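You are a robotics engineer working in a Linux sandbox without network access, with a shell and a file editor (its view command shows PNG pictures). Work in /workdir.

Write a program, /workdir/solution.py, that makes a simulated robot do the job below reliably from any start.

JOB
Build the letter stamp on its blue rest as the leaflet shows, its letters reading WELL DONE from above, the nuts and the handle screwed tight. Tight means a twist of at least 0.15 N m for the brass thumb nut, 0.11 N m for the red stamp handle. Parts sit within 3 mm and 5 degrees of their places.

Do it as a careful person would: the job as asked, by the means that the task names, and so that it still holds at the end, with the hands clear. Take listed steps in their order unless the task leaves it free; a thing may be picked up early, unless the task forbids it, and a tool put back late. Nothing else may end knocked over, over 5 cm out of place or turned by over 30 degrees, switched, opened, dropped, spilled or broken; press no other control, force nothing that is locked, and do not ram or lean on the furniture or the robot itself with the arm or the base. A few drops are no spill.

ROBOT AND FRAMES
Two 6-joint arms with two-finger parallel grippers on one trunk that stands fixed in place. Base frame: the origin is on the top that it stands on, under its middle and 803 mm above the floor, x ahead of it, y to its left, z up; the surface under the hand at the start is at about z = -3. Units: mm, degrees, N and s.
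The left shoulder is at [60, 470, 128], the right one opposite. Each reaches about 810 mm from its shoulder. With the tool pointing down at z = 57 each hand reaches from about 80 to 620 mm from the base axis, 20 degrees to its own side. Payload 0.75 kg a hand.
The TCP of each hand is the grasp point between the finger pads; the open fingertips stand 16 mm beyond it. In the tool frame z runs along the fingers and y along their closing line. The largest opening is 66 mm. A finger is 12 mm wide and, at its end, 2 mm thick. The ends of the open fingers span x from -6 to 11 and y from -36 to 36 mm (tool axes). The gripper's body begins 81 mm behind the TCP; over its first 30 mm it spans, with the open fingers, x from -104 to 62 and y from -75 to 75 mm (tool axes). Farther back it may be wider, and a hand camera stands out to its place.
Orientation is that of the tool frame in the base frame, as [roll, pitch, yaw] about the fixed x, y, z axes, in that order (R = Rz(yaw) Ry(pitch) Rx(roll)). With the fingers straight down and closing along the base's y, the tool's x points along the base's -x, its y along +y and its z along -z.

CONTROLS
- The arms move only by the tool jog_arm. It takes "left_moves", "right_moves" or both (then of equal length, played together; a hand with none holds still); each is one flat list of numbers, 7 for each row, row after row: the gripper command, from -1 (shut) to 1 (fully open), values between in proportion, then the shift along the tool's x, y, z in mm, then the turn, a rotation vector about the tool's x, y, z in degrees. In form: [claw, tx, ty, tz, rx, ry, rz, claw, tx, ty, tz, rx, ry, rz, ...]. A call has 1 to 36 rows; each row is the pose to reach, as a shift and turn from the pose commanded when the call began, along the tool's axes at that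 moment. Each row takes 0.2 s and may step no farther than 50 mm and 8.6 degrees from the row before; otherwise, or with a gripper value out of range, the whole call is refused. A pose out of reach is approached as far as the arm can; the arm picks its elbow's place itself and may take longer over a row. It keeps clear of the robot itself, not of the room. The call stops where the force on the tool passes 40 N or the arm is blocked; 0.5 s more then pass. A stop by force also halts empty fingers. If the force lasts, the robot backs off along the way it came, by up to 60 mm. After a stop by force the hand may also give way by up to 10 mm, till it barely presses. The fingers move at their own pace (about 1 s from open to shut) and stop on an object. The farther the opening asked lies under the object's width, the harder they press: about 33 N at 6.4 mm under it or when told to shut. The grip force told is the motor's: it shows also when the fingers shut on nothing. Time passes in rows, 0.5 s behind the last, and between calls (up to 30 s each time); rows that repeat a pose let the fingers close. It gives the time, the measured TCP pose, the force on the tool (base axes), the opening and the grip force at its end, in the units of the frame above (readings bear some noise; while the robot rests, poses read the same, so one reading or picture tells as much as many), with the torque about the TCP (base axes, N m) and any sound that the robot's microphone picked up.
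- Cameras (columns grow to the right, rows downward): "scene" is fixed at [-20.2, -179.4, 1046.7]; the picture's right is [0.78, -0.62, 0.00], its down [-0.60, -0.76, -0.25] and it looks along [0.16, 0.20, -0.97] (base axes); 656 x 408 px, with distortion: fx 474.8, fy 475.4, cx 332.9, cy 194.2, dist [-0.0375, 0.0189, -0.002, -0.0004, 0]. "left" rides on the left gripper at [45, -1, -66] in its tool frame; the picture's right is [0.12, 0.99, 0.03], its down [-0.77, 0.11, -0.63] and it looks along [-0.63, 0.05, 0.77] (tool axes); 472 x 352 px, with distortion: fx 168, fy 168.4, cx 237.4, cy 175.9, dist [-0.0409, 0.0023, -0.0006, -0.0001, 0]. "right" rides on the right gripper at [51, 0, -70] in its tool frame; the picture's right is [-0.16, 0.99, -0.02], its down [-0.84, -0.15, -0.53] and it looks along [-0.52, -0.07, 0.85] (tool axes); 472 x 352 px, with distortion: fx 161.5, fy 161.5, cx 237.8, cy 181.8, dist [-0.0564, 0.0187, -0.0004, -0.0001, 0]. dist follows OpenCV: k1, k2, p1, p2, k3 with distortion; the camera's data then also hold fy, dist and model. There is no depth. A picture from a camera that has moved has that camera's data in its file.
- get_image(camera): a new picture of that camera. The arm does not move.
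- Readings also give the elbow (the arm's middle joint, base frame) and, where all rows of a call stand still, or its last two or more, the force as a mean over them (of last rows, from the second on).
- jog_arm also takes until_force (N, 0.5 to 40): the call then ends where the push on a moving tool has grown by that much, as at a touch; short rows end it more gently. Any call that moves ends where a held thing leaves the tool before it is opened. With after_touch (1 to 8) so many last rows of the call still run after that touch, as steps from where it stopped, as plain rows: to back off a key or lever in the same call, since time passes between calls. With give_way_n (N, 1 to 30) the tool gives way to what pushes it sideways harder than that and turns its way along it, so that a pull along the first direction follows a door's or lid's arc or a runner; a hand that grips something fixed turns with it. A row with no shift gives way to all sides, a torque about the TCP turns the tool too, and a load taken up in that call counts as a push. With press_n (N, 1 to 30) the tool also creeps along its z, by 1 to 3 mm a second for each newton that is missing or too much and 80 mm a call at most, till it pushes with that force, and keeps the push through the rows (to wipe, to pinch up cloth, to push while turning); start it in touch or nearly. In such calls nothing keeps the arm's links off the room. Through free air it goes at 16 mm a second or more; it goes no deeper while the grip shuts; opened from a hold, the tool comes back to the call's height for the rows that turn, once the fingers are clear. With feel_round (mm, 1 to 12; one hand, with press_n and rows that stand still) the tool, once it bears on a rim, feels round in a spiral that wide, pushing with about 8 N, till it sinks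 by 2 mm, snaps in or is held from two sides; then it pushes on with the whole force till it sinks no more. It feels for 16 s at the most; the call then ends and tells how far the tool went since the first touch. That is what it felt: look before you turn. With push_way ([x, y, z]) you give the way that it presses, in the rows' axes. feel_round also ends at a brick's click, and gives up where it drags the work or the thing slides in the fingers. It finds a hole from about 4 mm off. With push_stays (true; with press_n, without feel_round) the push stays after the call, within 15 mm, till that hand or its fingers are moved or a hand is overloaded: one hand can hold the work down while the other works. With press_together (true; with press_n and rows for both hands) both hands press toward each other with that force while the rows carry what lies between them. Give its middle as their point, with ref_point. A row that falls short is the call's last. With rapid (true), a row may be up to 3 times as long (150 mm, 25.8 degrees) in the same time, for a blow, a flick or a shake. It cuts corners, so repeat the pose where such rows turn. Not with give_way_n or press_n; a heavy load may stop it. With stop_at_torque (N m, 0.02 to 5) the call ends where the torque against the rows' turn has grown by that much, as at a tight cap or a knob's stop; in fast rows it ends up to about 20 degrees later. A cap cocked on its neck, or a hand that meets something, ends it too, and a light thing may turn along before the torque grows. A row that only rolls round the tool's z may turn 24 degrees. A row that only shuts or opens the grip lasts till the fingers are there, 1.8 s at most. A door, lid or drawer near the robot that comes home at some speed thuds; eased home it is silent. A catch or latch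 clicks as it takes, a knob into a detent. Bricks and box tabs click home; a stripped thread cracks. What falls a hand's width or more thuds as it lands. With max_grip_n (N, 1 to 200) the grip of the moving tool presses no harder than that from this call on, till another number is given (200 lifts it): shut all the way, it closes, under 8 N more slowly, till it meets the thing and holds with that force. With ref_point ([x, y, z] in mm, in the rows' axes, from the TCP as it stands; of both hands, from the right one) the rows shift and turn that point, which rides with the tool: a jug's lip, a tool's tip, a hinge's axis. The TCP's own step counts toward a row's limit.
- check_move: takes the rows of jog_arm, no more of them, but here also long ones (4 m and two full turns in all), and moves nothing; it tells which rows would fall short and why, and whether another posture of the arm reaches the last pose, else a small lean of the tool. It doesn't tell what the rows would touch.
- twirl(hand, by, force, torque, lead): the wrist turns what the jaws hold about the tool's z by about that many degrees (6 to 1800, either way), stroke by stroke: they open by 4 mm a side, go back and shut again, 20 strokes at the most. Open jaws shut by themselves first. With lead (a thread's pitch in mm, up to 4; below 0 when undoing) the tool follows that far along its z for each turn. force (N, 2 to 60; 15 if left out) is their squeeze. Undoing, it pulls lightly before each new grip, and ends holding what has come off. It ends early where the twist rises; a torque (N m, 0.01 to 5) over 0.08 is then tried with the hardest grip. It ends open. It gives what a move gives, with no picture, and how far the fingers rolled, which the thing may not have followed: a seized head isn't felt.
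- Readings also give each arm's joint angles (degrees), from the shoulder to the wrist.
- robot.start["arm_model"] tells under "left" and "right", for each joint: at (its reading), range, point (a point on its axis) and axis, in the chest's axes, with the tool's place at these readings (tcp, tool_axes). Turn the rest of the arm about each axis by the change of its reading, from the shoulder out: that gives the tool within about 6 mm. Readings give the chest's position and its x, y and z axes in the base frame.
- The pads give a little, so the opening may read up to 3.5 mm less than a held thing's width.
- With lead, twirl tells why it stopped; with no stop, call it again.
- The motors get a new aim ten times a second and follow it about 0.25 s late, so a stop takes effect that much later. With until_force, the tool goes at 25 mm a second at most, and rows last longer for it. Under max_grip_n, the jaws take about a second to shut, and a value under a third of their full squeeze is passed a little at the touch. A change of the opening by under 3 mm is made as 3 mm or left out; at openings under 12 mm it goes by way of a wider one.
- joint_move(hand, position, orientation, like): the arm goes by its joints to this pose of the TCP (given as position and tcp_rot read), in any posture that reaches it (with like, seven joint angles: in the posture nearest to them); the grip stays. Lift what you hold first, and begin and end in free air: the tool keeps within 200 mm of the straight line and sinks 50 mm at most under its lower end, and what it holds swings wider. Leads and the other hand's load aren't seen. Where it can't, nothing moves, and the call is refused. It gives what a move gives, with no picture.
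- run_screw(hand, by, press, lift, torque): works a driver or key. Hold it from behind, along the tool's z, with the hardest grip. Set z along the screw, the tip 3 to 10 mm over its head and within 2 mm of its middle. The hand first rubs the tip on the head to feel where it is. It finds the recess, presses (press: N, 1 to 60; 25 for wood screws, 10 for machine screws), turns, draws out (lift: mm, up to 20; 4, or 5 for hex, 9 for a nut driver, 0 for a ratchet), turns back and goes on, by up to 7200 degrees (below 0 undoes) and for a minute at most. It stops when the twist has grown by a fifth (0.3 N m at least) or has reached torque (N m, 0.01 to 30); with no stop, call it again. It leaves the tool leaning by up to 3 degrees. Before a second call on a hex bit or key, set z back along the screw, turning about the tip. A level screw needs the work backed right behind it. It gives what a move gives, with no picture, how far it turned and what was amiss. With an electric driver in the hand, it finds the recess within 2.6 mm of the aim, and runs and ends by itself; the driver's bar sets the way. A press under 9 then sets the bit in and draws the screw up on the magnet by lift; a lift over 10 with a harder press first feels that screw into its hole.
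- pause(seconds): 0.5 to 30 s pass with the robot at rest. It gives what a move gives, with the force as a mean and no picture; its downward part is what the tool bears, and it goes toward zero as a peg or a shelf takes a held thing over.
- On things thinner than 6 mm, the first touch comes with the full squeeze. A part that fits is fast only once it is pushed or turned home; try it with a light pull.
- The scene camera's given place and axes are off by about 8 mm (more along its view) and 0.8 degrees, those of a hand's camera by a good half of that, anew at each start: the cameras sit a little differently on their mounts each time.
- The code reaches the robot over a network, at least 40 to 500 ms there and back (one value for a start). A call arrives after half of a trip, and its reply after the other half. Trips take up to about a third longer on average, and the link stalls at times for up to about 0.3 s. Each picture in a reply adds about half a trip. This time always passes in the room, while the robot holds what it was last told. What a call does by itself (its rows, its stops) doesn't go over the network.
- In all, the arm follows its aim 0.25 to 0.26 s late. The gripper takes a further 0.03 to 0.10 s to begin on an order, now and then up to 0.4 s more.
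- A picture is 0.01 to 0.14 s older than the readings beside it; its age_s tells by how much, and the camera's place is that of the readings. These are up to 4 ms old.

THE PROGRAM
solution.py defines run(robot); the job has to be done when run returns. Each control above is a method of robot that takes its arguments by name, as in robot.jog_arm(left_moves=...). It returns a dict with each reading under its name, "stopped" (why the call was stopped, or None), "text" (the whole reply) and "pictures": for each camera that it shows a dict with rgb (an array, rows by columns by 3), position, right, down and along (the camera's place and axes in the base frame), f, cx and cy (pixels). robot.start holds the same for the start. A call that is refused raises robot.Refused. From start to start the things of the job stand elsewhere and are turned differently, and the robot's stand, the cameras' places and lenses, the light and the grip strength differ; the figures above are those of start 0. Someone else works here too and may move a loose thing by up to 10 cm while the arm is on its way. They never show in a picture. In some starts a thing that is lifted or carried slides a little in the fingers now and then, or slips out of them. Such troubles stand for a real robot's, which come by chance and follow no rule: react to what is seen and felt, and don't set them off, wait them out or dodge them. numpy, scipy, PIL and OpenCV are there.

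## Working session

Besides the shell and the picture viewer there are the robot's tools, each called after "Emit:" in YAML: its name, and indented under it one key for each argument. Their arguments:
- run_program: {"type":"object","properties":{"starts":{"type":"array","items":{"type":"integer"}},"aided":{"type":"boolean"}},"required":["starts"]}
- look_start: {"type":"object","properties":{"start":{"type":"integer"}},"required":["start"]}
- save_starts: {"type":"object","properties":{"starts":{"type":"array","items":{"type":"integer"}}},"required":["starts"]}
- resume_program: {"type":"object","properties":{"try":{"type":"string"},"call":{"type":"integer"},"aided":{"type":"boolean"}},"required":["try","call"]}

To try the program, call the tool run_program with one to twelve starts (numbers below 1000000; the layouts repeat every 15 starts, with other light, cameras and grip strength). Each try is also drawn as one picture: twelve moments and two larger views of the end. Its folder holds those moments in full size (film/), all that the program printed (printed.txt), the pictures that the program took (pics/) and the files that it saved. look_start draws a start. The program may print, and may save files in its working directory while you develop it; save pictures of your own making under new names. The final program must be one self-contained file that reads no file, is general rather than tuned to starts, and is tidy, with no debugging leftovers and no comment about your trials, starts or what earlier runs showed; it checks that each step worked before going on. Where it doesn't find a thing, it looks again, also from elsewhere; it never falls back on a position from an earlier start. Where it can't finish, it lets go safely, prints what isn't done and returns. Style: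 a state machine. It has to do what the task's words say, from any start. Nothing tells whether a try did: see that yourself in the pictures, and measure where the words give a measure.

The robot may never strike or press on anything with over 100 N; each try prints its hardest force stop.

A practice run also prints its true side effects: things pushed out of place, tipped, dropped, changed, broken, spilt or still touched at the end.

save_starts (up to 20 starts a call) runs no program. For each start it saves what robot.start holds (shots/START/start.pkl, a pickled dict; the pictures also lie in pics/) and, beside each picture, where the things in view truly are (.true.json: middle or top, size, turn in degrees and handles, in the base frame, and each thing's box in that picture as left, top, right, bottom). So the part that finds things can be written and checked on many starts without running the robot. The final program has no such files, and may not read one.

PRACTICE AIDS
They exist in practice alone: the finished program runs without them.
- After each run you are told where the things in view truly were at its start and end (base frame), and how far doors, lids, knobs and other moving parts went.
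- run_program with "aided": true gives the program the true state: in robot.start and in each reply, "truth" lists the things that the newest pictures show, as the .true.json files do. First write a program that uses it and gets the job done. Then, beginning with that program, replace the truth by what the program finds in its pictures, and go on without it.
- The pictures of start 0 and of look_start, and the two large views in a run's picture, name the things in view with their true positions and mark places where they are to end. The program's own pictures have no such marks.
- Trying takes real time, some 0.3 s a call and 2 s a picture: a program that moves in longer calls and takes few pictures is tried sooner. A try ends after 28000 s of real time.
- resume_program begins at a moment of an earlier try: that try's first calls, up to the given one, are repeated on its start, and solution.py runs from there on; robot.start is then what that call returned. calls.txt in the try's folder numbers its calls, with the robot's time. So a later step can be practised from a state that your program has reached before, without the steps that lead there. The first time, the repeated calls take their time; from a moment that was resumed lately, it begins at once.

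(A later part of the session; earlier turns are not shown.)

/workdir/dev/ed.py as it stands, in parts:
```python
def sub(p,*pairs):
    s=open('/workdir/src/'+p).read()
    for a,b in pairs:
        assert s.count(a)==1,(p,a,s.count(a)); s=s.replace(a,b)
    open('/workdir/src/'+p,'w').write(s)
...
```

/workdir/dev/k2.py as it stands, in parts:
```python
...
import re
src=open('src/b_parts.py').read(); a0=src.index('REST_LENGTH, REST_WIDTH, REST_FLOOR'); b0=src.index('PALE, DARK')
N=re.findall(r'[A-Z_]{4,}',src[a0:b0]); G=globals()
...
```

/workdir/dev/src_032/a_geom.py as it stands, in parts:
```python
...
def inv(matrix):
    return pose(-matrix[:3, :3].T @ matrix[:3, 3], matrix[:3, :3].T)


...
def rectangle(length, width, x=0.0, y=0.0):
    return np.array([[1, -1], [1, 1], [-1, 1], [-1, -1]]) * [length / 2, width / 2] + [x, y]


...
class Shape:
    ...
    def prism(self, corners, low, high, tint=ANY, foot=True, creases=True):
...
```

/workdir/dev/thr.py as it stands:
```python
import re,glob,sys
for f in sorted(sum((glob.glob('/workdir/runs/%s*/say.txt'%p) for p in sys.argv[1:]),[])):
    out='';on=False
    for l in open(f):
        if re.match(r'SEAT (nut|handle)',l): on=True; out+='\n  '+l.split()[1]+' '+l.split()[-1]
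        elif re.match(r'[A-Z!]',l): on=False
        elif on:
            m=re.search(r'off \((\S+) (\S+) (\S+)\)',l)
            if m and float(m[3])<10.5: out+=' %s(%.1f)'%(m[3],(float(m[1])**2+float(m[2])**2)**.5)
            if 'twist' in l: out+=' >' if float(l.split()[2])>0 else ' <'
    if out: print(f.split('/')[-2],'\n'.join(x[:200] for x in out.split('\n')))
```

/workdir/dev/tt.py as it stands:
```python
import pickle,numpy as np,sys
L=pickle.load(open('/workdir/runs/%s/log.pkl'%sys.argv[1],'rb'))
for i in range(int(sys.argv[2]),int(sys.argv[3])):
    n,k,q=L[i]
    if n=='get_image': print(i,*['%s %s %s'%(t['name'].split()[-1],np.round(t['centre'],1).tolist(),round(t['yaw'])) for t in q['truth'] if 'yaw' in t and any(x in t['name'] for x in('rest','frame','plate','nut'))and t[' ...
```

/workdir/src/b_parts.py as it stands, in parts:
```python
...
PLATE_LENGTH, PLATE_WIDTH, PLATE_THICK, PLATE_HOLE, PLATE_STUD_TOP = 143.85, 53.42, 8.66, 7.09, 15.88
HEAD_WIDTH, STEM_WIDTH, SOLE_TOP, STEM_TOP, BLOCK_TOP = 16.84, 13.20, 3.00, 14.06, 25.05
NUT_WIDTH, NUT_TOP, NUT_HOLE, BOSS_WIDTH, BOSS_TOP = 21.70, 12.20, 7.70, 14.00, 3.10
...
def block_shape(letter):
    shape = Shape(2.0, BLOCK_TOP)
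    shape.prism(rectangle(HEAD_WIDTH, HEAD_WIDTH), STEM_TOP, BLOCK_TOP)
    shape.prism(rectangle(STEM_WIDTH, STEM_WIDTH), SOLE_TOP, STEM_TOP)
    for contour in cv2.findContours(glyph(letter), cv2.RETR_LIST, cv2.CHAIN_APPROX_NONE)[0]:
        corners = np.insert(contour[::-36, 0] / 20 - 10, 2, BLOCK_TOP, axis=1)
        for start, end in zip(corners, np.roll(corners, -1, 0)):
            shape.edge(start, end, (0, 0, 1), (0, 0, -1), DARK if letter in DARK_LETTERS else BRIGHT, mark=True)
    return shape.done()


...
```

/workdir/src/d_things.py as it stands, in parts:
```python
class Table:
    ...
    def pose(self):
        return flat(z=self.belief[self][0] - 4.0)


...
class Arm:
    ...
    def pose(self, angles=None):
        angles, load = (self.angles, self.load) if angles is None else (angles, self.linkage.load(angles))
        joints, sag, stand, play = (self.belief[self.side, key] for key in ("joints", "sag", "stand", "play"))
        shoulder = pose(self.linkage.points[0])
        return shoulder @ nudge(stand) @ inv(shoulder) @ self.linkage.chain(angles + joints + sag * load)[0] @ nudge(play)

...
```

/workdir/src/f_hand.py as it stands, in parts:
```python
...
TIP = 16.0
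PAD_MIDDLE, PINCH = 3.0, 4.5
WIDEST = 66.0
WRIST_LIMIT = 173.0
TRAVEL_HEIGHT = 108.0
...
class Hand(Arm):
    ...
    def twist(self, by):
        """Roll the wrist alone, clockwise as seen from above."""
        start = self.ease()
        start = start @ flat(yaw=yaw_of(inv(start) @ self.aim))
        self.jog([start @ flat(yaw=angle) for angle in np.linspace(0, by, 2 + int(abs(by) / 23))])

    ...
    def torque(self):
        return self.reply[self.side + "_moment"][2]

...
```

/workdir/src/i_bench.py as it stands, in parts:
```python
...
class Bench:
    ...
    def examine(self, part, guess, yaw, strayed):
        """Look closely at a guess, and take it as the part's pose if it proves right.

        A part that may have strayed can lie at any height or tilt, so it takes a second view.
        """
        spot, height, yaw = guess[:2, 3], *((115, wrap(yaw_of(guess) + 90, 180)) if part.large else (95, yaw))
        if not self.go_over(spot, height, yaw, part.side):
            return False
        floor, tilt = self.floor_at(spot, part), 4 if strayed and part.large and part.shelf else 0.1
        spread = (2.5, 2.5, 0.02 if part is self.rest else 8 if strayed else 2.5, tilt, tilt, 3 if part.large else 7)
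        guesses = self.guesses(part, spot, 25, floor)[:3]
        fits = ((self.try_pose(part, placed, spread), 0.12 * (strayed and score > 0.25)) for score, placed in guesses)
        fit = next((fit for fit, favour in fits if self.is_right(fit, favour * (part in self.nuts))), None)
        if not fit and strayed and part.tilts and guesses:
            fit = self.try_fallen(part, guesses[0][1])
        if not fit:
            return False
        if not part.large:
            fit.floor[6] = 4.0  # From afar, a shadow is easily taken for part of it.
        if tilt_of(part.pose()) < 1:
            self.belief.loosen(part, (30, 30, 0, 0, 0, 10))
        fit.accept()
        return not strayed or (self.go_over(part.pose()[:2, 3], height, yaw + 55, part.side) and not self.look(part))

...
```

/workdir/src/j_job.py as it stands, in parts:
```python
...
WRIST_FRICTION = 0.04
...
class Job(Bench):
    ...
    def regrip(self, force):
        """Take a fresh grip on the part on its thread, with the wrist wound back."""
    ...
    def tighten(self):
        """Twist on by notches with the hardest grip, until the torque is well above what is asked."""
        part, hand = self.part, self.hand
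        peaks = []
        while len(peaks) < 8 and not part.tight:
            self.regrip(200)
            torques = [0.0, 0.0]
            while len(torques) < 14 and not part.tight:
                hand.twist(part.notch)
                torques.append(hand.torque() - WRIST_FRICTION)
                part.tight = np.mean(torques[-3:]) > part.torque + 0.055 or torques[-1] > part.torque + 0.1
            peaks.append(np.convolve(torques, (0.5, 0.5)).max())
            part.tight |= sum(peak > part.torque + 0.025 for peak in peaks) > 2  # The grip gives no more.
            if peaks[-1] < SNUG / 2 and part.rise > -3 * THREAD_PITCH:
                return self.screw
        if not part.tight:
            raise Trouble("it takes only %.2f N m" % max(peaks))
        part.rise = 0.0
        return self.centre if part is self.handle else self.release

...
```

View /workdir/v/a.png

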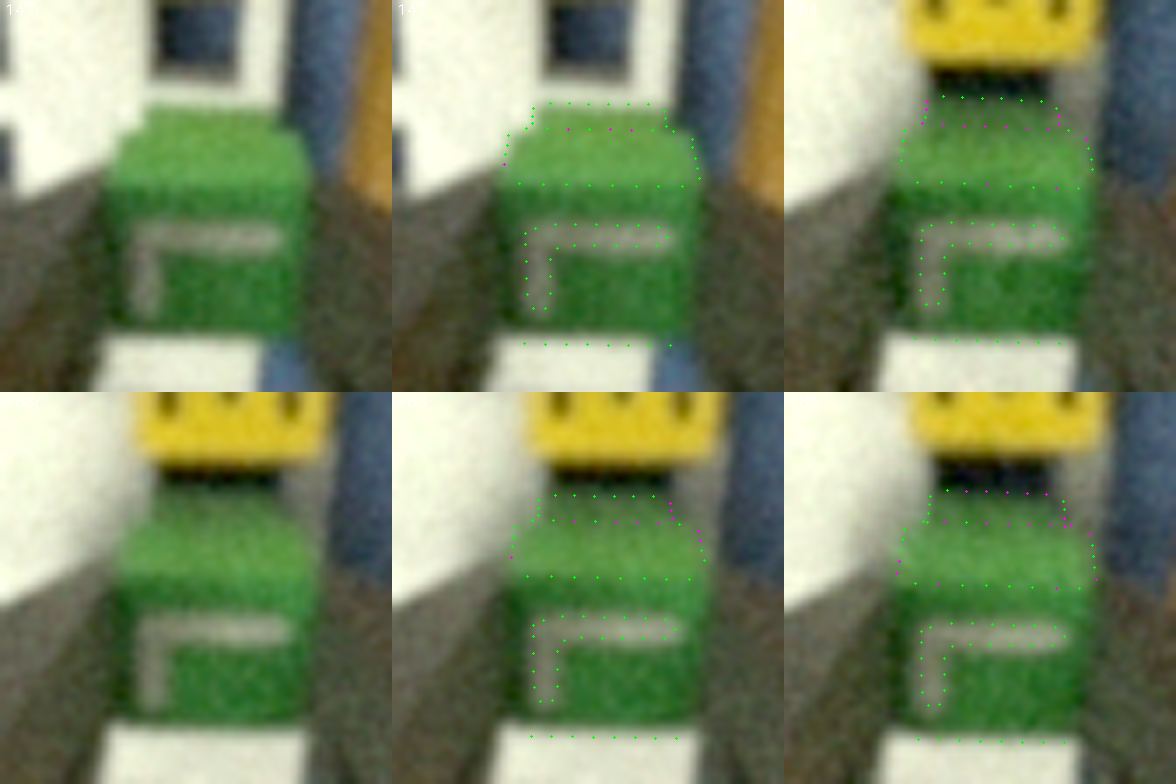

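```bash
cd /workdir && cat > /tmp/e.py <<'E'
exec(open('/workdir/dev/ed.py').read())
sub('b_parts.py',("HEAD_WIDTH, STEM_WIDTH, SOLE_TOP, STEM_TOP, BLOCK_TOP = 16.84, 13.20, 3.00, 14.06, 25.05","SOLE_WIDTH, STEM_WIDTH, HEAD_WIDTH, SOLE_TOP, STEM_TOP, BLOCK_TOP = 9.50, 13.20, 16.84, 4.00, 14.06, 25.05"),
("SOLE_TOP, STEM_TOP)\n","SOLE_TOP, STEM_TOP)\n    shape.prism(rectangle(SOLE_WIDTH, SOLE_WIDTH), 0, SOLE_TOP, creases=False)\n"))
sub('i_bench.py',("0.12 * (strayed and score > 0.25)","0.12 * (score > (0.25 if strayed else 0.58))"))
E
python /tmp/e.py; python dev/build.py; export OMP_NUM_THREADS=1; (python dev/ev.py 039_start53:420 > /tmp/e1 2>&1 & python dev/ev.py 039_start51:350 > /tmp/e2 2>&1; wait; cat /tmp/e1 /tmp/e2); bash dev/evall.sh; cat dev/walk.py; grep -n "!!" runs/039_start5*/say.txt | cut -c1-200
```

```text
1818 lines
53 re 0.67/1.9/1 fr 0.76/1.3/0 st 0.71/1.9/0 pl 0.74/1.9/0 le 0.68/1.6/0 nu 0.80/1.1/0 | fr 0.7/1.3 le 0.8/1.4 nu 1.1/1.7 onrest 0.8/2.0 pl 1.0/1.0 s=0.961
51 re 0.71/2.0/0 fr 0.83/1.4/0 st 0.62/1.7/0 pl 0.75/2.1/0 le 0.78/1.6/0 nu 0.83/1.7/0 | fr 0.4/0.7 le 0.7/1.9 nu 1.0/1.6 onrest 0.7/2.6 pl 0.8/1.3 s=0.976
20 re 0.74/1.9/0 fr 0.82/1.8/0 st 0.69/1.7/0 pl 0.74/1.2/0 le 0.80/1.5/0 nu 0.82/1.8/0 | fr 0.7/1.0 le 0.7/1.2 nu 1.2/1.4 onrest 1.0/2.9 pl 1.0/1.7 s=1.039
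21 re 0.74/1.9/1 fr 0.84/1.3/0 st 0.70/1.9/0 pl 0.72/2.0/0 le 0.82/1.5/0 nu 0.76/1.8/0 ha 0.68/1.9/0 | fr 0.2/0.5 ha 0.9/1.2 le 0.6/1.3 nu 1.3/1.9 onrest 0.7/2.1 pl 0.7/0.9 s=0.974
29 re 0.74/2.0/1 fr 0.82/1.8/0 st 0.68/1.3/0 pl 0.80/1.3/0 le 0.81/1.5/0 nu 0.81/1.4/0 | fr 1.2/1.4 le 0.5/1.1 nu 0.7/1.1 onrest 0.8/3.0 pl 0.4/1.0 s=0.982
22 re 0.74/1.7/0 fr 0.77/1.8/0 st 0.69/2.7/0 pl 0.73/2.2/0 le 0.75/1.6/0 nu 0.79/1.6/0 ha 0.63/2.1/0 | fr 0.8/1.0 ha 0.6/1.0 le 0.7/1.2 nu 0.9/1.5 onrest 0.7/1.9 pl 0.8/1.2 s=0.963
34 re 0.58/2.3/12 fr 0.81/1.5/1 st 0.58/2.1/0 pl 0.63/1.5/0 le 0.79/1.4/0 nu 0.77/1.5/0 | fr 2.6/5.9 le 0.7/1.3 nu 0.8/1.7 onrest 0.7/4.0 pl 1.2/1.6 s=0.988
38 re 0.65/1.6/0 fr 0.79/1.6/0 st 0.55/2.2/0 pl 0.60/1.4/0 le 0.80/1.5/0 nu 0.76/1.1/0 | fr 0.4/0.7 le 0.7/1.3 nu 1.6/2.4 onrest 0.5/1.4 pl 0.5/1.1 s=0.959
import pickle,re,sys,numpy as np
from scipy.spatial.transform import Rotation as R
for r in sys.argv[1:]:
    L=pickle.load(open('runs/%s/log.pkl'%r,'rb')); T=open('runs/%s/say.txt'%r).read().split('GRASP handle')[0]
    I=[int(x) for x in re.findall(r'twist (\d+) 6 j7',T)]
    def pad(i):
        q=L[i][2]; m=R.from_euler('xyz',q['right_tcp_rot'],degrees=True).as_matrix(); return q['right_position']+m@[3,0,12],m[:,0]
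    for i in I:
        if i-1 not in I: p0=pad(i-1)[0]; print('\n',r[-2:],i,end=': ')
        p,x=pad(i); print('%.0f/%.1f'%(100*L[i][2]['right_moment'][2],(p-p0)@x),end=' ')
runs/039_start51/say.txt:405:!! nut: stopped in row 6 (right hand): the held thing left the tool; the commanded pose is now the measured one
runs/039_start51/say.txt:506:!! nut: stopped in row 2 (right hand): the held thing left the tool; the commanded pose is now the measured one
runs/039_start51/say.txt:556:!! nut: stopped in row 2 (right hand): the held thing left the tool; the commanded pose is now the measured one
runs/039_start51/say.txt:856:!! undo handle (-0.12 -0.23 -0.22 -0.16 -0.16 -0.15 -0.12 -0.13 -0.10 -0.07 -0.08 -0.08 -0.05 -0.06)
runs/039_start51/say.txt:891:!! handle: stopped in row 2 (right hand): the held thing left the tool; the commanded pose is now the measured one
runs/039_start51/say.txt:922:!! undo handle (-0.20 -0.27 -0.20 -0.25 -0.22 -0.15 -0.19 -0.17 -0.15 -0.14 -0.10 -0.10 -0.04 -0.08)
runs/039_start51/say.txt:954:!! handle: stopped in row 2 (right hand): the held thing left the tool; the commanded pose is now the measured one
runs/039_start53/say.txt:593:!! nut: stopped in row 1 (right hand): the held thing left the tool; the commanded pose is now the measured one
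runs/039_start53/say.txt:908:!! undo handle (-0.19 -0.22 -0.17 -0.12 -0.13 -0.13 -0.14 -0.11 -0.10 -0.10 -0.03 -0.04 -0.04 -0.04)
runs/039_start53/say.txt:954:!! over handle (0.03 0.03 0.06 0.07 0.11 0.08 0.16 0.16 0.19 0.19 0.23 0.22 0.43 0.41 0.35 0.37 0.38 0.39 0.44 0.42 0.42 0.36 0.41 0.41 0.39 0.39 0.38 0.34 0.31 0.36 0.39 
runs/039_start53/say.txt:977:!! undo nut (-0.14 -0.10 -0.10 -0.04 -0.03 0.01 -0.07 -0.11 -0.20 -0.25 -0.30 -0.32 -0.25 -0.27)
runs/039_start53/say.txt:1002:!! nut: stopped in row 2 (right hand): the held thing left the tool; the commanded pose is now the measured one
runs/039_start53/say.txt:1033:!! undo handle (-0.20 -0.21 -0.23 -0.23 -0.18 -0.22 -0.15 -0.14 -0.14 -0.06 -0.11 -0.08 -0.08 -0.08)
runs/039_start53/say.txt:1069:!! handle: stopped in row 2 (right hand): the held thing left the tool; the commanded pose is now the measured one
runs/039_start53/say.txt:1100:!! undo handle (-0.18 -0.25 -0.22 -0.20 -0.19 -0.18 -0.18 -0.14 -0.14 -0.13 -0.11 -0.06 -0.09 -0.09)
runs/039_start53/say.txt:1146:!! over handle (0.02 0.06 0.10 0.11 0.13 0.17 0.20 0.18 0.21 0.19 0.34 0.41 0.37 0.41 0.42 0.34 0.39 0.37 0.41 0.43 0.37 0.34 0.40 0.37 0.37 0.40 0.38 0.34 0.25 0.36 0.41
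runs/039_start53/say.txt:1169:!! undo nut (-0.17 -0.11 -0.06 -0.08 -0.07 -0.05 -0.01 -0.07 -0.13 -0.19 -0.25 -0.27 -0.29 -0.25)
runs/039_start53/say.txt:1198:!! nut: stopped in row 1 (right hand): the held thing left the tool; the commanded pose is now the measured one
runs/039_start53/say.txt:1230:!! undo handle (-0.20 -0.23 -0.23 -0.20 -0.20 -0.19 -0.18 -0.14 -0.15 -0.10 -0.07 -0.11 -0.08 -0.05)
runs/039_start53/say.txt:1267:!! handle: stopped in row 2 (right hand): the held thing left the tool; the commanded pose is now the measured one
runs/039_start56/say.txt:125:!! frame: the rest is no longer where it stood
runs/039_start56/say.txt:195:!! letter W: it sticks on its way down
runs/039_start56/say.txt:221:!! letter W: it sticks on its way down
runs/039_start56/say.txt:271:!! letter W: it sticks on its way down
runs/039_start56/say.txt:304:!! letter W: it sticks on its way down
```

```bash
cd /workdir && python dev/walk.py 039_start51 039_start53 037_start49 035_start44 2>&1 | cut -c1-170; sed -n 385,410p runs/039_start51/say.txt | cut -c1-150
```

```text
 51 396: 8/0.8 1/1.9 13/2.8 14/3.4 13/3.8 11/4.5 5/5.9 2/9.5 15/10.7 2/14.1 8/14.8 
 51 424: 16/0.2 8/0.2 10/-0.0 9/-0.1 12/0.0 13/-0.1 18/-0.3 21/-0.9 17/-1.9 9/-3.4 4/-5.4 18/-5.4 
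 51 441: 29/0.1 24/-0.1 16/-0.9 12/-1.9 7/-2.2 16/-3.2 26/-3.7 21/-4.8 23/-5.8 7/-11.0 
 51 467: 25/0.3 24/-0.1 19/-0.3 11/-0.3 12/-0.6 4/-1.6 20/-2.4 26/-3.3 22/-4.2 4/-5.5 12/-7.3 14/-7.8 
 51 485: 18/0.0 31/-0.3 
 51 556: 11/0.1 19/0.1 17/-0.2 15/-0.5 18/-0.7 25/-0.8 21/-1.0 19/-0.6 19/-0.6 17/-0.7 16/-0.6 18/-0.5 
 51 573: 20/-0.1 17/-0.2 23/-0.5 21/-0.7 22/-0.9 21/-0.9 25/-1.0 24/-1.1 23/-1.0 26/-1.2 20/-1.5 24/-2.0 
 51 590: 26/-0.1 15/-0.4 13/-0.9 5/-1.2 7/-1.7 22/-2.4 28/-3.2 26/-3.6 
 51 606: 19/0.4 27/0.9 20/0.6 19/1.6 7/1.7 -3/2.2 15/2.6 23/3.7 21/4.6 8/6.9 15/8.2 14/9.2 
 51 623: 19/0.4 27/0.4 24/0.2 19/0.1 11/0.0 0/0.2 19/0.4 28/0.5 21/0.1 18/-0.0 10/-0.1 -1/-0.7 
 51 640: 17/-0.2 24/-0.1 22/0.3 18/-0.1 7/0.0 1/0.1 20/-0.0 27/0.1 20/-0.2 14/-0.3 12/-0.9 3/-1.3 
 53 484: 7/0.1 12/0.8 13/0.9 19/1.2 18/1.6 19/2.6 21/3.6 -2/13.9 
 53 509: 23/0.7 17/1.6 10/2.1 6/3.1 8/3.8 21/4.1 21/4.6 22/5.6 7/7.1 1/8.4 15/9.1 13/10.8 
 53 526: 28/0.7 25/1.0 18/0.5 15/0.7 8/1.0 0/1.3 12/1.7 26/2.4 24/3.8 16/5.3 5/11.4 31/11.9 
 53 624: 1/-0.3 11/-0.4 14/-0.7 23/-0.5 17/-0.5 20/-0.6 17/-0.6 19/-0.7 19/-0.7 19/-0.5 19/-0.4 20/-0.7 
 53 643: 17/-0.7 23/-1.3 24/-1.5 22/-1.8 20/-2.2 13/-2.6 5/-3.1 8/-3.6 12/-4.7 22/-5.0 24/-5.4 27/-5.2 
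 53 660: 19/-0.1 21/0.4 17/0.7 10/0.5 -1/-0.2 16/-0.8 25/-1.5 27/-1.8 27/-2.1 
 53 679: 7/-0.2 27/-0.3 26/-0.8 20/-0.7 12/-1.8 5/-1.9 7/-3.0 28/-3.6 25/-4.6 24/-5.9 
 49 435: 5/0.4 13/0.4 13/0.4 14/0.2 26/0.2 27/-0.1 31/-0.3 
 49 555: 13/-0.2 15/-0.2 15/-0.5 20/-0.6 14/-0.6 21/-0.6 14/-0.6 17/-0.6 16/-0.5 18/-0.3 20/-0.0 19/0.2 
 49 573: 17/-0.3 18/-0.4 21/-0.7 17/-0.8 21/-0.8 16/-1.0 16/-1.0 21/-0.9 24/-1.0 19/-1.1 18/-1.1 20/-1.2 
 49 592: 23/-0.0 19/-0.1 24/-0.1 22/-0.1 23/-0.1 25/-0.3 26/-0.5 
 49 608: 36/-0.2 
 44 440: 12/0.7 17/0.5 27/0.6 25/0.6 17/0.1 13/-0.5 20/-0.8 7/-1.7 7/-1.6 8/-1.8 23/-2.4 31/-2.8 
 44 524: 0/0.4 3/0.2 10/-0.2 11/-0.6 8/-0.8 11/-1.0 10/-1.1 9/-1.1 11/-1.1 8/-0.7 9/-0.6 10/-0.5 
 44 541: 9/-0.5 8/-0.5 18/-0.7 10/-0.9 9/-1.0 12/-1.1 12/-1.2 10/-1.3 12/-1.4 13/-1.4 12/-1.3 11/-1.3 
 44 558: 13/-0.1 15/0.1 12/-0.1 8/-0.1 14/-0.1 12/-0.0 12/-0.2 10/-0.3 17/-0.3 15/-0.2 12/-0.1 17/-0.2 
 44 576: 10/-0.4 16/-0.6 17/-0.8 17/-1.0 21/-1.1 12/-1.2 16/-1.3 17/-1.4 14/-1.1 19/-1.0 22/-0.9 20/-1.1 
 44 593: 14/-0.4 20/-0.7 17/-0.8 19/-0.9 22/-1.5 18/-1.6 16/-1.9 11/-2.5 10/-3.5 1/-4.4 15/-5.4 20/-5.5 
 44 610: 16/-0.1 24/-0.2 19/-0.4 21/-0.3 25/-0.5 29/-0.5 
 44 624: 19/0.0 17/-0.7 7/-1.4 -3/-2.0 18/-2.7 29/-3.2 27/-4.8 
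  go 293 r (183 -27 56) err (-0.1 -0.2 -0.9) 0.4 F (1 -1 1) j7 3
 look 294 pl:139/0.80/1.8 re:56/0.93/1.2 hand (-0.7 0.1 -15.5) 0.1 off (0.2 0.4 10.9)
PUSH_HOME plate t=637 s=0.977
  go 295 r (183 -26 46) err (0.3 0.5 2.6) 0.1 F (0 -1 13) j7 3
 look 296 pl:131/0.79/2.0m0.6 re:60/0.78/0.8 fr:29/0.69/1.1 hand (-0.5 0.1 -15.4) 0.0 off (-1.0 0.6 0.8)
RELEASE plate t=640 s=0.977
  claw 297 66 65.6 0.1
  go 298 r (184 -26 89) err (0.4 1.1 0.2) 0.2 F (1 1 -3) j7 2
 look 299 re:197/0.75/3.5 re:196/0.75/2.7 st:162/0.82/1.0 pl:168/0.83/0.5m0.5 pl:169/0.83/0.3m0.5 off (-0.1 0.1 0.0) fz (-0.2 -0.1 -0.0)
SNAP 299
GRASP nut t=644 s=0.977
  grip yaw 105 lean 0 cramped 0
  go 300 r (27 -214 48) err (0.2 0.3 0.4) 0.2 F (-0 -0 2) j7 -4
 look 301 nu:66/0.75/2.3
  go 302 r (26 -214 22) err (-0.8 0.4 0.5) 0.3 F (-0 0 2) j7 -4
 look 303 nu:65/0.81/1.3
  claw 304 0 21.1 24.4
CARRY nut t=657 s=0.977
  is_fast False
   # 305 {'stopped': 'stopped in row 6 (right hand): the held thing left the tool; the commanded pose '}
!! nut: stopped in row 6 (right hand): the held thing left the tool; the commanded pose is now the measured one
RECOVER nut t=659 s=0.977
  claw 306 37 37.0 0.1
  go 307 r (26 -215 107) err (-0.6 -1.1 -1.1) 0.5 F (-0 1 -2) j7 -5
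SNAP 307
FIND nut
```

```bash
cd /workdir && cat > /tmp/e.py <<'E'
exec(open('/workdir/dev/ed.py').read())
sub('j_job.py',("""        while len(peaks) < 8 and not part.tight:
            self.regrip(200)
            torques = [0.0, 0.0]
            while len(torques) < 14 and not part.tight:
                hand.twist(part.notch)
                torques.append(hand.torque() - WRIST_FRICTION)
""","""        while len(peaks) < 14 and not part.tight:
            self.regrip(200)
            gripped, rolled_off, torques = hand.pose() @ PADS, 0.0, [0.0, 0.0]
            while len(torques) < 14 and rolled_off < 3 and not part.tight:
                hand.twist(part.notch)
                rolled_off = abs((inv(hand.pose() @ PADS) @ gripped)[0, 3])
                torques.append(hand.torque() - WRIST_FRICTION)
"""))
sub('f_hand.py',("PAD_MIDDLE, PINCH = 3.0, 4.5\n","PAD_MIDDLE, PINCH = 3.0, 4.5\nPADS = pose((PAD_MIDDLE, 0, TIP - PINCH))\n"))
E
python /tmp/e.py; python dev/build.py spy stop2; cat dev/stop2.py; cat dev/fg.py | head -40
```

```text
1931 lines
_rec=Job.recover
def recover(j):
    if sum(p.troubles for p in j.parts)>=5: raise KeyboardInterrupt('too many troubles')
    return _rec(j)
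Job.recover=recover
exec(open('/workdir/dev/rec.py').read())
import os; exec(os.environ.get('X',''))
for d in sorted(glob.glob('/workdir/runs/0[23]*/log.pkl')):
    L=pickle.load(open(d,'rb'))
    if len(L)<24 or L[1][0]=='skip': continue
    class R: start=L[0][2]
    j=Job(R()); firm=j.belief.mean.copy(),j.belief.cov.copy()
    for side in('right','left'):
        prev=lambda i:[x[2] for x in L[:i] if x[0]!='get_image'][-1]
        I=[i for i in range(len(L)) if L[i][0]=='get_image' and L[i][1]['camera']==side and prev(i)[side+'_width']>64][:14]; M=[];S=[]
        for i in I:
            j.belief.mean,j.belief.cov=firm[0].copy(),firm[1].copy()
            h=j.hands[side]; h.take(prev(i)); p=L[i][2]['pictures'][side]
            v=View(h,dict(p,rgb=cv2.imdecode(p['rgb'],1)),j.parts); b=Fit(v,v.fingers)
            b.accept(); M.append(inv(h.mount@nudge(j.belief[side,'mount']))[:3,3]); S.append(b.support)
        e=norm(M-np.median(M,0))
        print(d.split('/')[-2][-2:],side[0],' '.join('%.0f/%.1f'%(100*s,x) for s,x in zip(S,e)))
```

Emit:
run_program:
  starts: [56,34]
  aided: true

```text
start 56: the program ran to its end; ended at 1466 s after 640 calls; force stops 0; side effects: none; picture: runs/040_start56/film.png
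truly, at the start (base frame, mm): blue stamp rest middle [161.0, -4.0, 5.0], turned -84.0 degrees; white letter frame middle [85.0, -243.0, 30.0], turned 79.0 degrees; red letter block middle [80.0, 196.0, 15.0], turned -105.0 degrees; yellow letter block middle [92.0, 270.0, 15.0], turned -15.0 degrees; green letter block middle [27.0, 167.0, 15.0], turned 75.0 degrees; green letter block middle [52.0, 315.0, 15.0], turned -7.0 degrees; blue letter block middle [99.0, 307.0, 15.0], turned -106.0 degrees; orange letter block middle [40.0, 241.0, 15.0], turned -5.0 degrees; purple letter block middle [73.0, 159.0, 15.0], turned -7.0 degrees; yellow letter block middle [86.0, 233.0, 15.0], turned 80.0 degrees; brown back plate middle [173.0, -262.0, 19.0], turned 83.0 degrees; brass thumb nut middle [37.0, -176.0, 8.0], turned 41.0 degrees; brass thumb nut middle [26.0, -275.0, 8.0], turned -29.0 degrees; red stamp handle middle [26.0, -232.0, 23.0], turned 6.0 degrees; letter stamp leaflet middle [546.0, 67.0, 117.0], turned -84.0 degrees; desk lamp middle [483.0, 608.0, 222.0], turned -88.0 degrees
truly, at the end (base frame, mm): blue stamp rest middle [161.0, -5.0, 5.0], turned -86.0 degrees; white letter frame middle [161.0, -5.0, 28.0], turned 94.0 degrees; red letter block middle [175.0, 25.0, 18.0], turned -86.0 degrees; yellow letter block middle [146.0, -36.0, 18.0], turned -86.0 degrees; green letter block middle [179.0, -34.0, 18.0], turned -86.0 degrees; green letter block middle [177.0, -14.0, 18.0], turned -87.0 degrees; blue letter block middle [143.0, 23.0, 18.0], turned -86.0 degrees; orange letter block middle [144.0, 4.0, 18.0], turned 94.0 degrees; purple letter block middle [145.0, -16.0, 18.0], turned -86.0 degrees; yellow letter block middle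 [176.0, 6.0, 18.0], turned -86.0 degrees; brown back plate middle [160.0, -5.0, 38.0], turned 93.0 degrees; brass thumb nut middle [164.0, -62.0, 45.0], turned -117.0 degrees; brass thumb nut middle [157.0, 51.0, 44.0], turned -171.0 degrees; red stamp handle middle [160.0, -5.0, 59.0], turned 179.0 degrees; blank white sheet middle [299.0, 353.0, -5.0], its own corners [[217.0, 452.0, -3.0], [234.0, 242.0, -2.0], [381.0, 254.0, -5.0], [364.0, 463.0, -5.0]], 100% lying open; stamped sheet middle [336.0, -320.0, -5.0], its own corners [[237.0, -214.0, -3.0], [234.0, -427.0, -5.0], [439.0, -427.0, -2.0], [436.0, -212.0, -5.0]], 100% lying open
truly, parts that move: violet ink pad lid turns from 0 (shut) to 178 (open) degrees: -0 at the start, -0 to -0 on the way, -0 at the end; red ink pad lid turns from 0 (shut) to 178 (open) degrees: -0 at the start, -0 to -0 on the way, -0 at the end
640 The stamp is built.
calls 641 pics 187 (1821 201) real 2077 cpu 57

start 34: the program ran to its end; ended at 1251 s after 691 calls; force stops 0; side effects: none; picture: runs/040_start34/film.png
truly, at the start (base frame, mm): blue stamp rest middle [143.0, 28.0, 1.0], turned -103.0 degrees; white letter frame middle [89.0, -247.0, 26.0], turned 100.0 degrees; red letter block middle [84.0, 323.0, 11.0], turned -93.0 degrees; yellow letter block middle [40.0, 245.0, 11.0], turned 0.0 degrees; green letter block middle [92.0, 171.0, 11.0], turned -179.0 degrees; green letter block middle [86.0, 285.0, 11.0], turned 93.0 degrees; blue letter block middle [88.0, 247.0, 11.0], turned -3.0 degrees; orange letter block middle [37.0, 321.0, 11.0], turned -173.0 degrees; purple letter block middle [90.0, 209.0, 11.0], turned 96.0 degrees; yellow letter block middle [44.0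, 169.0, 11.0], turned -85.0 degrees; brown back plate middle [183.0, -229.0, 16.0], turned -88.0 degrees; brass thumb nut middle [12.0, -223.0, 4.0], turned 142.0 degrees; brass thumb nut middle [32.0, -316.0, 4.0], turned -5.0 degrees; red stamp handle middle [34.0, -265.0, 19.0], turned -174.0 degrees; cream stamp middle [389.0, -520.0, 10.0], turned 104.0 degrees; cream stamp cap middle [389.0, -520.0, -4.0], turned 104.0 degrees
truly, at the end (base frame, mm): blue stamp rest middle [143.0, 27.0, 1.0], turned -103.0 degrees; white letter frame middle [143.0, 27.0, 24.0], turned 76.0 degrees; red letter block middle [165.0, 52.0, 14.0], turned -104.0 degrees; yellow letter block middle [120.0, 2.0, 14.0], turned -103.0 degrees; green letter block middle [151.0, -6.0, 14.0], turned -103.0 degrees; green letter block middle [156.0, 13.0, 14.0], turned -103.0 degrees; blue letter block middle [134.0, 60.0, 14.0], turned -104.0 degrees; orange letter block middle [129.0, 40.0, 14.0], turned 76.0 degrees; purple letter block middle [124.0, 21.0, 14.0], turned 76.0 degrees; yellow letter block middle [161.0, 33.0, 14.0], turned -104.0 degrees; brown back plate middle [142.0, 28.0, 35.0], turned -104.0 degrees; brass thumb nut middle [129.0, -28.0, 42.0], turned 47.0 degrees; brass thumb nut middle [156.0, 83.0, 41.0], turned -63.0 degrees; red stamp handle middle [143.0, 28.0, 56.0], turned 77.0 degrees; blank white sheet middle [289.0, 328.0, -9.0], its own corners [[205.0, 426.0, -7.0], [225.0, 217.0, -6.0], [372.0, 231.0, -9.0], [352.0, 440.0, -9.0]], 100% lying open; stamped sheet middle [335.0, -344.0, -9.0], its own corners [[234.0, -240.0, -7.0], [235.0, -453.0, -9.0], [439.0, -450.0, -6.0], [434.0, -235.0, -9.0]], 100% lying open
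truly, parts that move: red ink pad lid turns from 0 (shut) to 178 (open) degrees: -0 at the start, -0 to -0 on the way, -0 at the end
504 nut: it is not on its thread
691 The stamp is built.
calls 692 pics 187 (1829 148) real 2028 cpu 54
```

```bash
cd /workdir && cat dev/sum.py; python dev/sum.py 040; python dev/thr.py 040 | cut -c1-200; grep -n -B25 -A12 "!! nut" runs/040_start34/say.txt | cut -c1-190
```

```text
import sys,glob,re
for run in sys.argv[1:]:
  for d in sorted(glob.glob(f'/workdir/runs/{run}*')):
    T=open(d+'/say.txt').read(); print('==',d.split('/')[-1],'grip',re.findall(r'claw \d+ 0 \S+ (\S+)',T)[:1])
    S=re.split(r'\n(?=[A-Z_]{4,} )',T); o=[]
    for s in S:
        h=s.split('\n')[0].split() or ['']
        if h[0]=='SEAT': o.append('%s%d'%(h[-3][:2],s.count(' look')//2))
        if h[0]=='PUSH_HOME': o[-1]+='(%s)'%re.findall(r'off \(\S+ \S+ (\S+)\)',s)[-1] if 'off' in s else '(?)'
        if h[0]=='SCREW': o[-1]+='.'
        if h[0]=='TIGHTEN': o.append('T['+'|'.join('%d:%s'%(len(m),','.join(x[2:] for x in sorted(m,key=float)[-2:])) for m in [re.findall(r'twist \d+ [26] j7 \S+ M (\S+)',r) for r in re.split(r'claw \d+ 0 ',s)[1:]])+']')
        if h[0]=='RECOVER': o.append('!')
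    print(' ',*o)
== 040_start34 grip ['33.1']
  fr1(-0.1) W1(1.5) E1(0.7) L1(0.3) L1(0.1) D2(1.1) O1(2.1) N1(0.8) E1(-0.1) pl1(0.4) nu1....... T[12:09,10|9:26,28] nu4...... !. T[12:15,16|12:17,18|12:19,21|12:22,23|9:26,27] T[3:19,43] ha1.. T[3:23,24]
== 040_start56 grip ['25.9']
  fr2(0.3) W1(1.6) E1(1.6) L1(0.8) L1(1.4) D1(1.3) O1(1.1) N1(1.4) E1(0.2) pl1(1.1) nu3........ T[9:27,29] nu1....... T[12:23,24|6:26,28] T[3:29,32] ha1... T[4:22,23]
040_start34 
  nut s=0.987 7.4(0.3) > 6.8(0.5)
  nut s=0.987 7.1(0.6) > 7.1(5.7) 7.1(5.7) 8.2(11.4) < 5.9(0.7) > 4.7(1.4)
  handle s=0.988 1.8(0.7) > 1.0(0.4)
040_start56 
  nut s=0.976 8.1(0.6) > 7.6(1.6) 7.6(1.6) 8.1(3.4) 7.7(1.8)
  nut s=0.976 6.3(1.4) > 5.5(1.6)
  handle s=0.977 2.9(1.0) > 0.8(0.2)
579-SCREW nut t=895 s=0.987
580-  claw 477 37 36.8 0.0
581-  twist 479 -320 j7 -152.4 M 0.00 lag -0.3 w 36.8 F (0 1 0) (1.0 -3.3 21.9)
582- look 480 re:62/0.50/1.2 re:64/0.49/1.0 st:67/0.72/2.1 nu:62/0.74/1.6 pl:75/0.67/1.4 off (-0.1 0.2 2.9) fz (-0.1 -0.1 -0.3)
583-  go 481 r (123 -29 59) err (-1.1 0.1 0.2) 0.2 F (-1 -4 -1) j7 -152
584-  claw 482 0 22.0 11.7
585-  twist 484 320 j7 167.3 M 0.06 lag 0.3 w 22.0 F (-1 0 2) (1.1 -3.4 21.3)
586-SCREW nut t=910 s=0.987
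587-  claw 485 37 36.8 0.0
588-  twist 487 -320 j7 -152.3 M 0.06 lag -0.2 w 36.8 F (1 1 -1) (0.2 -3.2 21.4)
589- look 488 re:62/0.48/0.6 re:62/0.48/0.5 st:69/0.72/1.4 nu:62/0.78/1.7 pl:75/0.67/0.9 off (-0.1 0.1 2.0) fz (-0.2 -0.1 -0.3)
590-  go 489 r (125 -29 59) err (1.0 0.2 0.4) 0.2 F (0 -6 -1) j7 -153
591-  claw 490 0 22.0 11.8
592-  twist 492 321 j7 167.4 M 0.01 lag 0.4 w 22.0 F (1 1 0) (1.5 -2.2 20.7)
593-SCREW nut t=925 s=0.987
594-  claw 493 37 37.1 0.1
595-  twist 495 -320 j7 -152.1 M -0.02 lag -0.6 w 37.1 F (0 1 0) (1.3 -3.0 20.7)
596- look 496 re:59/0.41/0.8 re:62/0.42/0.6 st:69/0.71/1.5 nu:60/0.75/1.6 pl:75/0.67/1.4 off (-0.2 0.1 1.1) fz (-0.1 -0.1 -0.3)
597-  go 497 r (125 -30 58) err (0.2 -0.3 0.2) 0.2 F (-1 -3 0) j7 -153
598-  claw 498 0 22.0 12.1
599-  twist 500 321 j7 167.0 M 0.10 lag 0.8 w 21.3 F (1 3 0) (0.7 -2.3 18.2)
600-SCREW nut t=947 s=0.987
601-  claw 501 37 37.4 0.1
602-  twist 503 -320 j7 -152.8 M -0.01 lag -0.3 w 37.4 F (0 1 -1) (0.7 -3.2 18.2)
603- look 504 re:51/0.43/0.6 re:49/0.48/1.9 st:64/0.62/1.3 nu:60/0.35/1.8m0.5 nu:59/0.33/1.6m0.5 pl:71/0.58/1.3 MISSING ['nut'] off (-0.0 0.0 0.9) fz (-0.2 -0.1 -0.2)
604:!! nut: it is not on its thread
605-RECOVER nut t=952 s=0.987
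606-  claw 505 37 37.4 0.0
607-  go 506 r (127 -31 109) err (0.2 -0.3 1.1) 0.2 F (-0 -1 -3) j7 -153
608-SNAP 506
609-FIND nut
610-  go 508 r (134 -22 130) err (0.2 -1.0 0.2) 0.2 F (-0 -5 -1) j7 33
611- look 509 | guess 0.51@126,-25 0.13@137,-35 0.12@155,-156
612-  go 510 r (137 -14 95) err (0.3 0.5 0.4) 0.3 F (0 0 2) j7 33
613- look 511 | guess 0.54@127,-25 0.13@137,-33 0.11@114,-29 nu:53/0.66/2.2
614-  go 512 r (124 -12 95) err (-0.3 0.5 0.0) 0.3 F (-0 4 -0) j7 -21
615- look 513 off (-6.9 1.5 -0.6)
616- look 514 nu:52/0.82/1.0 off (-6.4 1.3 1.5)
```

View /workdir/runs/040_start56/film.png

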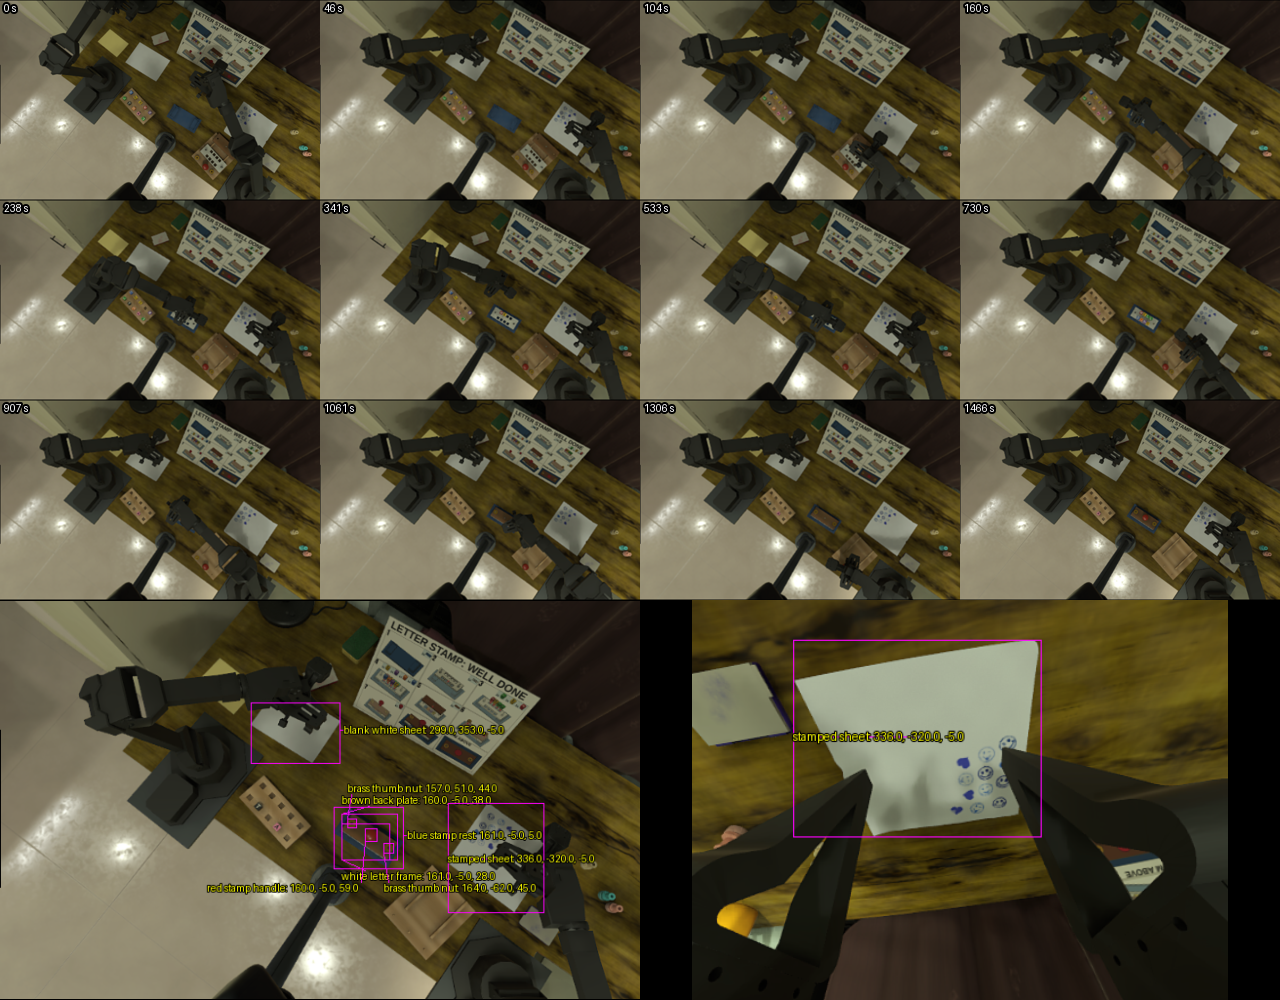

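```bash
cd /workdir && sed -n 617,650p runs/040_start34/say.txt | cut -c1-190; python dev/show2.py 040_start34 3 1.5 90 60 390 330 480 496 504 511 514 516 2>&1 | tail -1; python dev/tt.py 040_start34 470 520 | cut -c1-220
```

```text
FOUND nut (126.7 -27.1 38.0) -5 tilt 0
GRASP nut t=972 s=0.987
  grip yaw 90 lean 0 cramped 0
  go 515 r (127 -24 83) err (0.1 0.4 0.0) 0.3 F (-0 1 2) j7 -1
 look 516 nu:66/0.70/1.9 off (-6.3 1.3 2.1)
  go 517 r (127 -24 58) err (-0.4 0.1 -0.5) 0.1 F (0 1 1) j7 -1
 look 518 nu:61/0.47/2.0 nu:59/0.54/1.9 off (-6.8 1.0 1.5)
  claw 519 0 21.7 33.4
CARRY nut t=984 s=0.987
 look 520 hand (-2.5 0.0 -20.0) 0.0 off (-6.7 1.3 1.3)
  go 521 r (127 -24 58) err (-4.5 -2.7 -1.3) 0.9 F (-2 -9 1) j7 -1
 look 522 hand (-2.5 0.0 -20.0) 0.0 off (-6.6 2.1 1.3)
  tug n 1193 free 0.18 fast 0.18
  go 523 r (127 -24 58) err (0.2 -0.1 0.0) 0.2 F (0 6 -0) j7 -1
 look 524 nu:48/0.62/1.2 re:95/0.55/4.3 re:95/0.55/1.6 st:136/0.66/1.9 nu:59/0.70/1.3 pl:100/0.60/1.4 hand (-2.5 0.1 -19.9) 0.0 off (-0.0 0.4 1.4) fz (-0.1 -0.0 -0.2)
  is_fast True
SCREW nut t=987 s=0.987
  claw 525 37 36.8 0.0
  twist 526 -152 j7 -152.5 M -0.03 lag -0.5 w 36.8 F (0 1 -0) (1.0 3.0 20.4)
 look 527 re:70/0.31/2.0 re:84/0.31/4.1 st:70/0.69/1.3 nu:66/0.75/1.0 pl:74/0.66/1.1 MISSING ['rest'] off (0.0 0.2 1.0) fz (-0.2 -0.1 -0.2)
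  go 528 r (127 -29 57) err (1.3 0.3 0.1) 0.3 F (1 5 -1) j7 -153
  go 529 r (126 -30 55) err (0.4 -0.8 -1.7) 0.2 F (1 3 -1) j7 -153
  go 530 r (126 -29 57) err (0.6 -0.0 0.0) 0.2 F (1 -2 -2) j7 -153
  claw 531 0 21.7 11.8
   # 532 {'stopped': 'stopped in row 22 (right hand): the torque grew by the amount asked; the command'}
  twist 532 321 j7 10.2 M 0.00 lag 0.1 w 21.7 F (-0 1 3) (0.5 3.4 19.0)
TIGHTEN nut t=1004 s=0.987
  claw 533 37 36.8 0.0
  twist 534 -163 j7 -153.0 M 0.00 lag -0.1 w 36.8 F (1 2 0) (0.7 3.9 19.0)
 look 535 re:47/0.40/1.4 re:43/0.41/1.8 st:69/0.70/1.6 nu:60/0.82/0.5 pl:76/0.67/1.1 off (0.1 0.1 0.7) fz (-0.2 -0.1 -0.1)
  go 536 r (124 -30 54) err (-0.2 -0.5 -2.3) 0.4 F (0 5 -0) j7 -153
  go 537 r (124 -30 55) err (-0.5 -0.7 -0.5) 0.3 F (0 0 -3) j7 -153
  claw 538 0 21.3 33.2
  twist 539 6 j7 -147.4 M 0.10 lag 0.9 w 21.3 F (1 3 0) (-1.8 -3.4 19.2)
472 rest [143.0, 28.0, 1.0] -103 frame [143.0, 28.0, 24.0] 76 plate [143.0, 28.0, 35.0] -104 nut [130.0, -27.0, 46.0] -9 nut [157.0, 84.0, 41.0] -64
480 rest [143.0, 28.0, 1.0] -103 frame [143.0, 28.0, 24.0] 76 plate [142.0, 28.0, 35.0] -104 nut [130.0, -27.0, 45.0] 29 nut [157.0, 84.0, 41.0] -64
488 rest [143.0, 28.0, 1.0] -103 frame [143.0, 28.0, 24.0] 76 plate [142.0, 28.0, 35.0] -104 nut [130.0, -27.0, 44.0] 69 nut [157.0, 84.0, 41.0] -64
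496 rest [143.0, 28.0, 1.0] -103 frame [143.0, 28.0, 24.0] 77 plate [143.0, 28.0, 35.0] -104 nut [130.0, -27.0, 44.0] 109 nut [157.0, 84.0, 41.0] -64
504 rest [143.0, 28.0, 1.0] -103 frame [143.0, 28.0, 24.0] 76 plate [142.0, 28.0, 35.0] -104 nut [130.0, -27.0, 43.0] 170 nut [157.0, 84.0, 41.0] -64
509 rest [143.0, 28.0, 1.0] -103 frame [143.0, 28.0, 24.0] 76 plate [142.0, 28.0, 35.0] -104 nut [130.0, -27.0, 43.0] 170 nut [157.0, 84.0, 41.0] -64
511 rest [143.0, 28.0, 1.0] -103 frame [143.0, 28.0, 24.0] 76 plate [142.0, 28.0, 35.0] -104 nut [130.0, -27.0, 43.0] 170 nut [157.0, 84.0, 41.0] -64
513 rest [143.0, 28.0, 1.0] -103 frame [143.0, 28.0, 24.0] 76 plate [142.0, 28.0, 35.0] -104 nut [130.0, -27.0, 43.0] 170 nut [157.0, 84.0, 41.0] -64
514 rest [143.0, 28.0, 1.0] -103 frame [143.0, 28.0, 24.0] 76 plate [142.0, 28.0, 35.0] -104 nut [130.0, -27.0, 43.0] 170 nut [157.0, 84.0, 41.0] -64
516 rest [143.0, 28.0, 1.0] -103 frame [143.0, 28.0, 24.0] 76 plate [142.0, 28.0, 35.0] -104 nut [130.0, -27.0, 43.0] 170 nut [157.0, 84.0, 41.0] -64
518 rest [143.0, 28.0, 1.0] -103 frame [143.0, 28.0, 24.0] 76 plate [142.0, 28.0, 35.0] -104 nut [130.0, -27.0, 43.0] 170 nut [157.0, 84.0, 41.0] -64
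```

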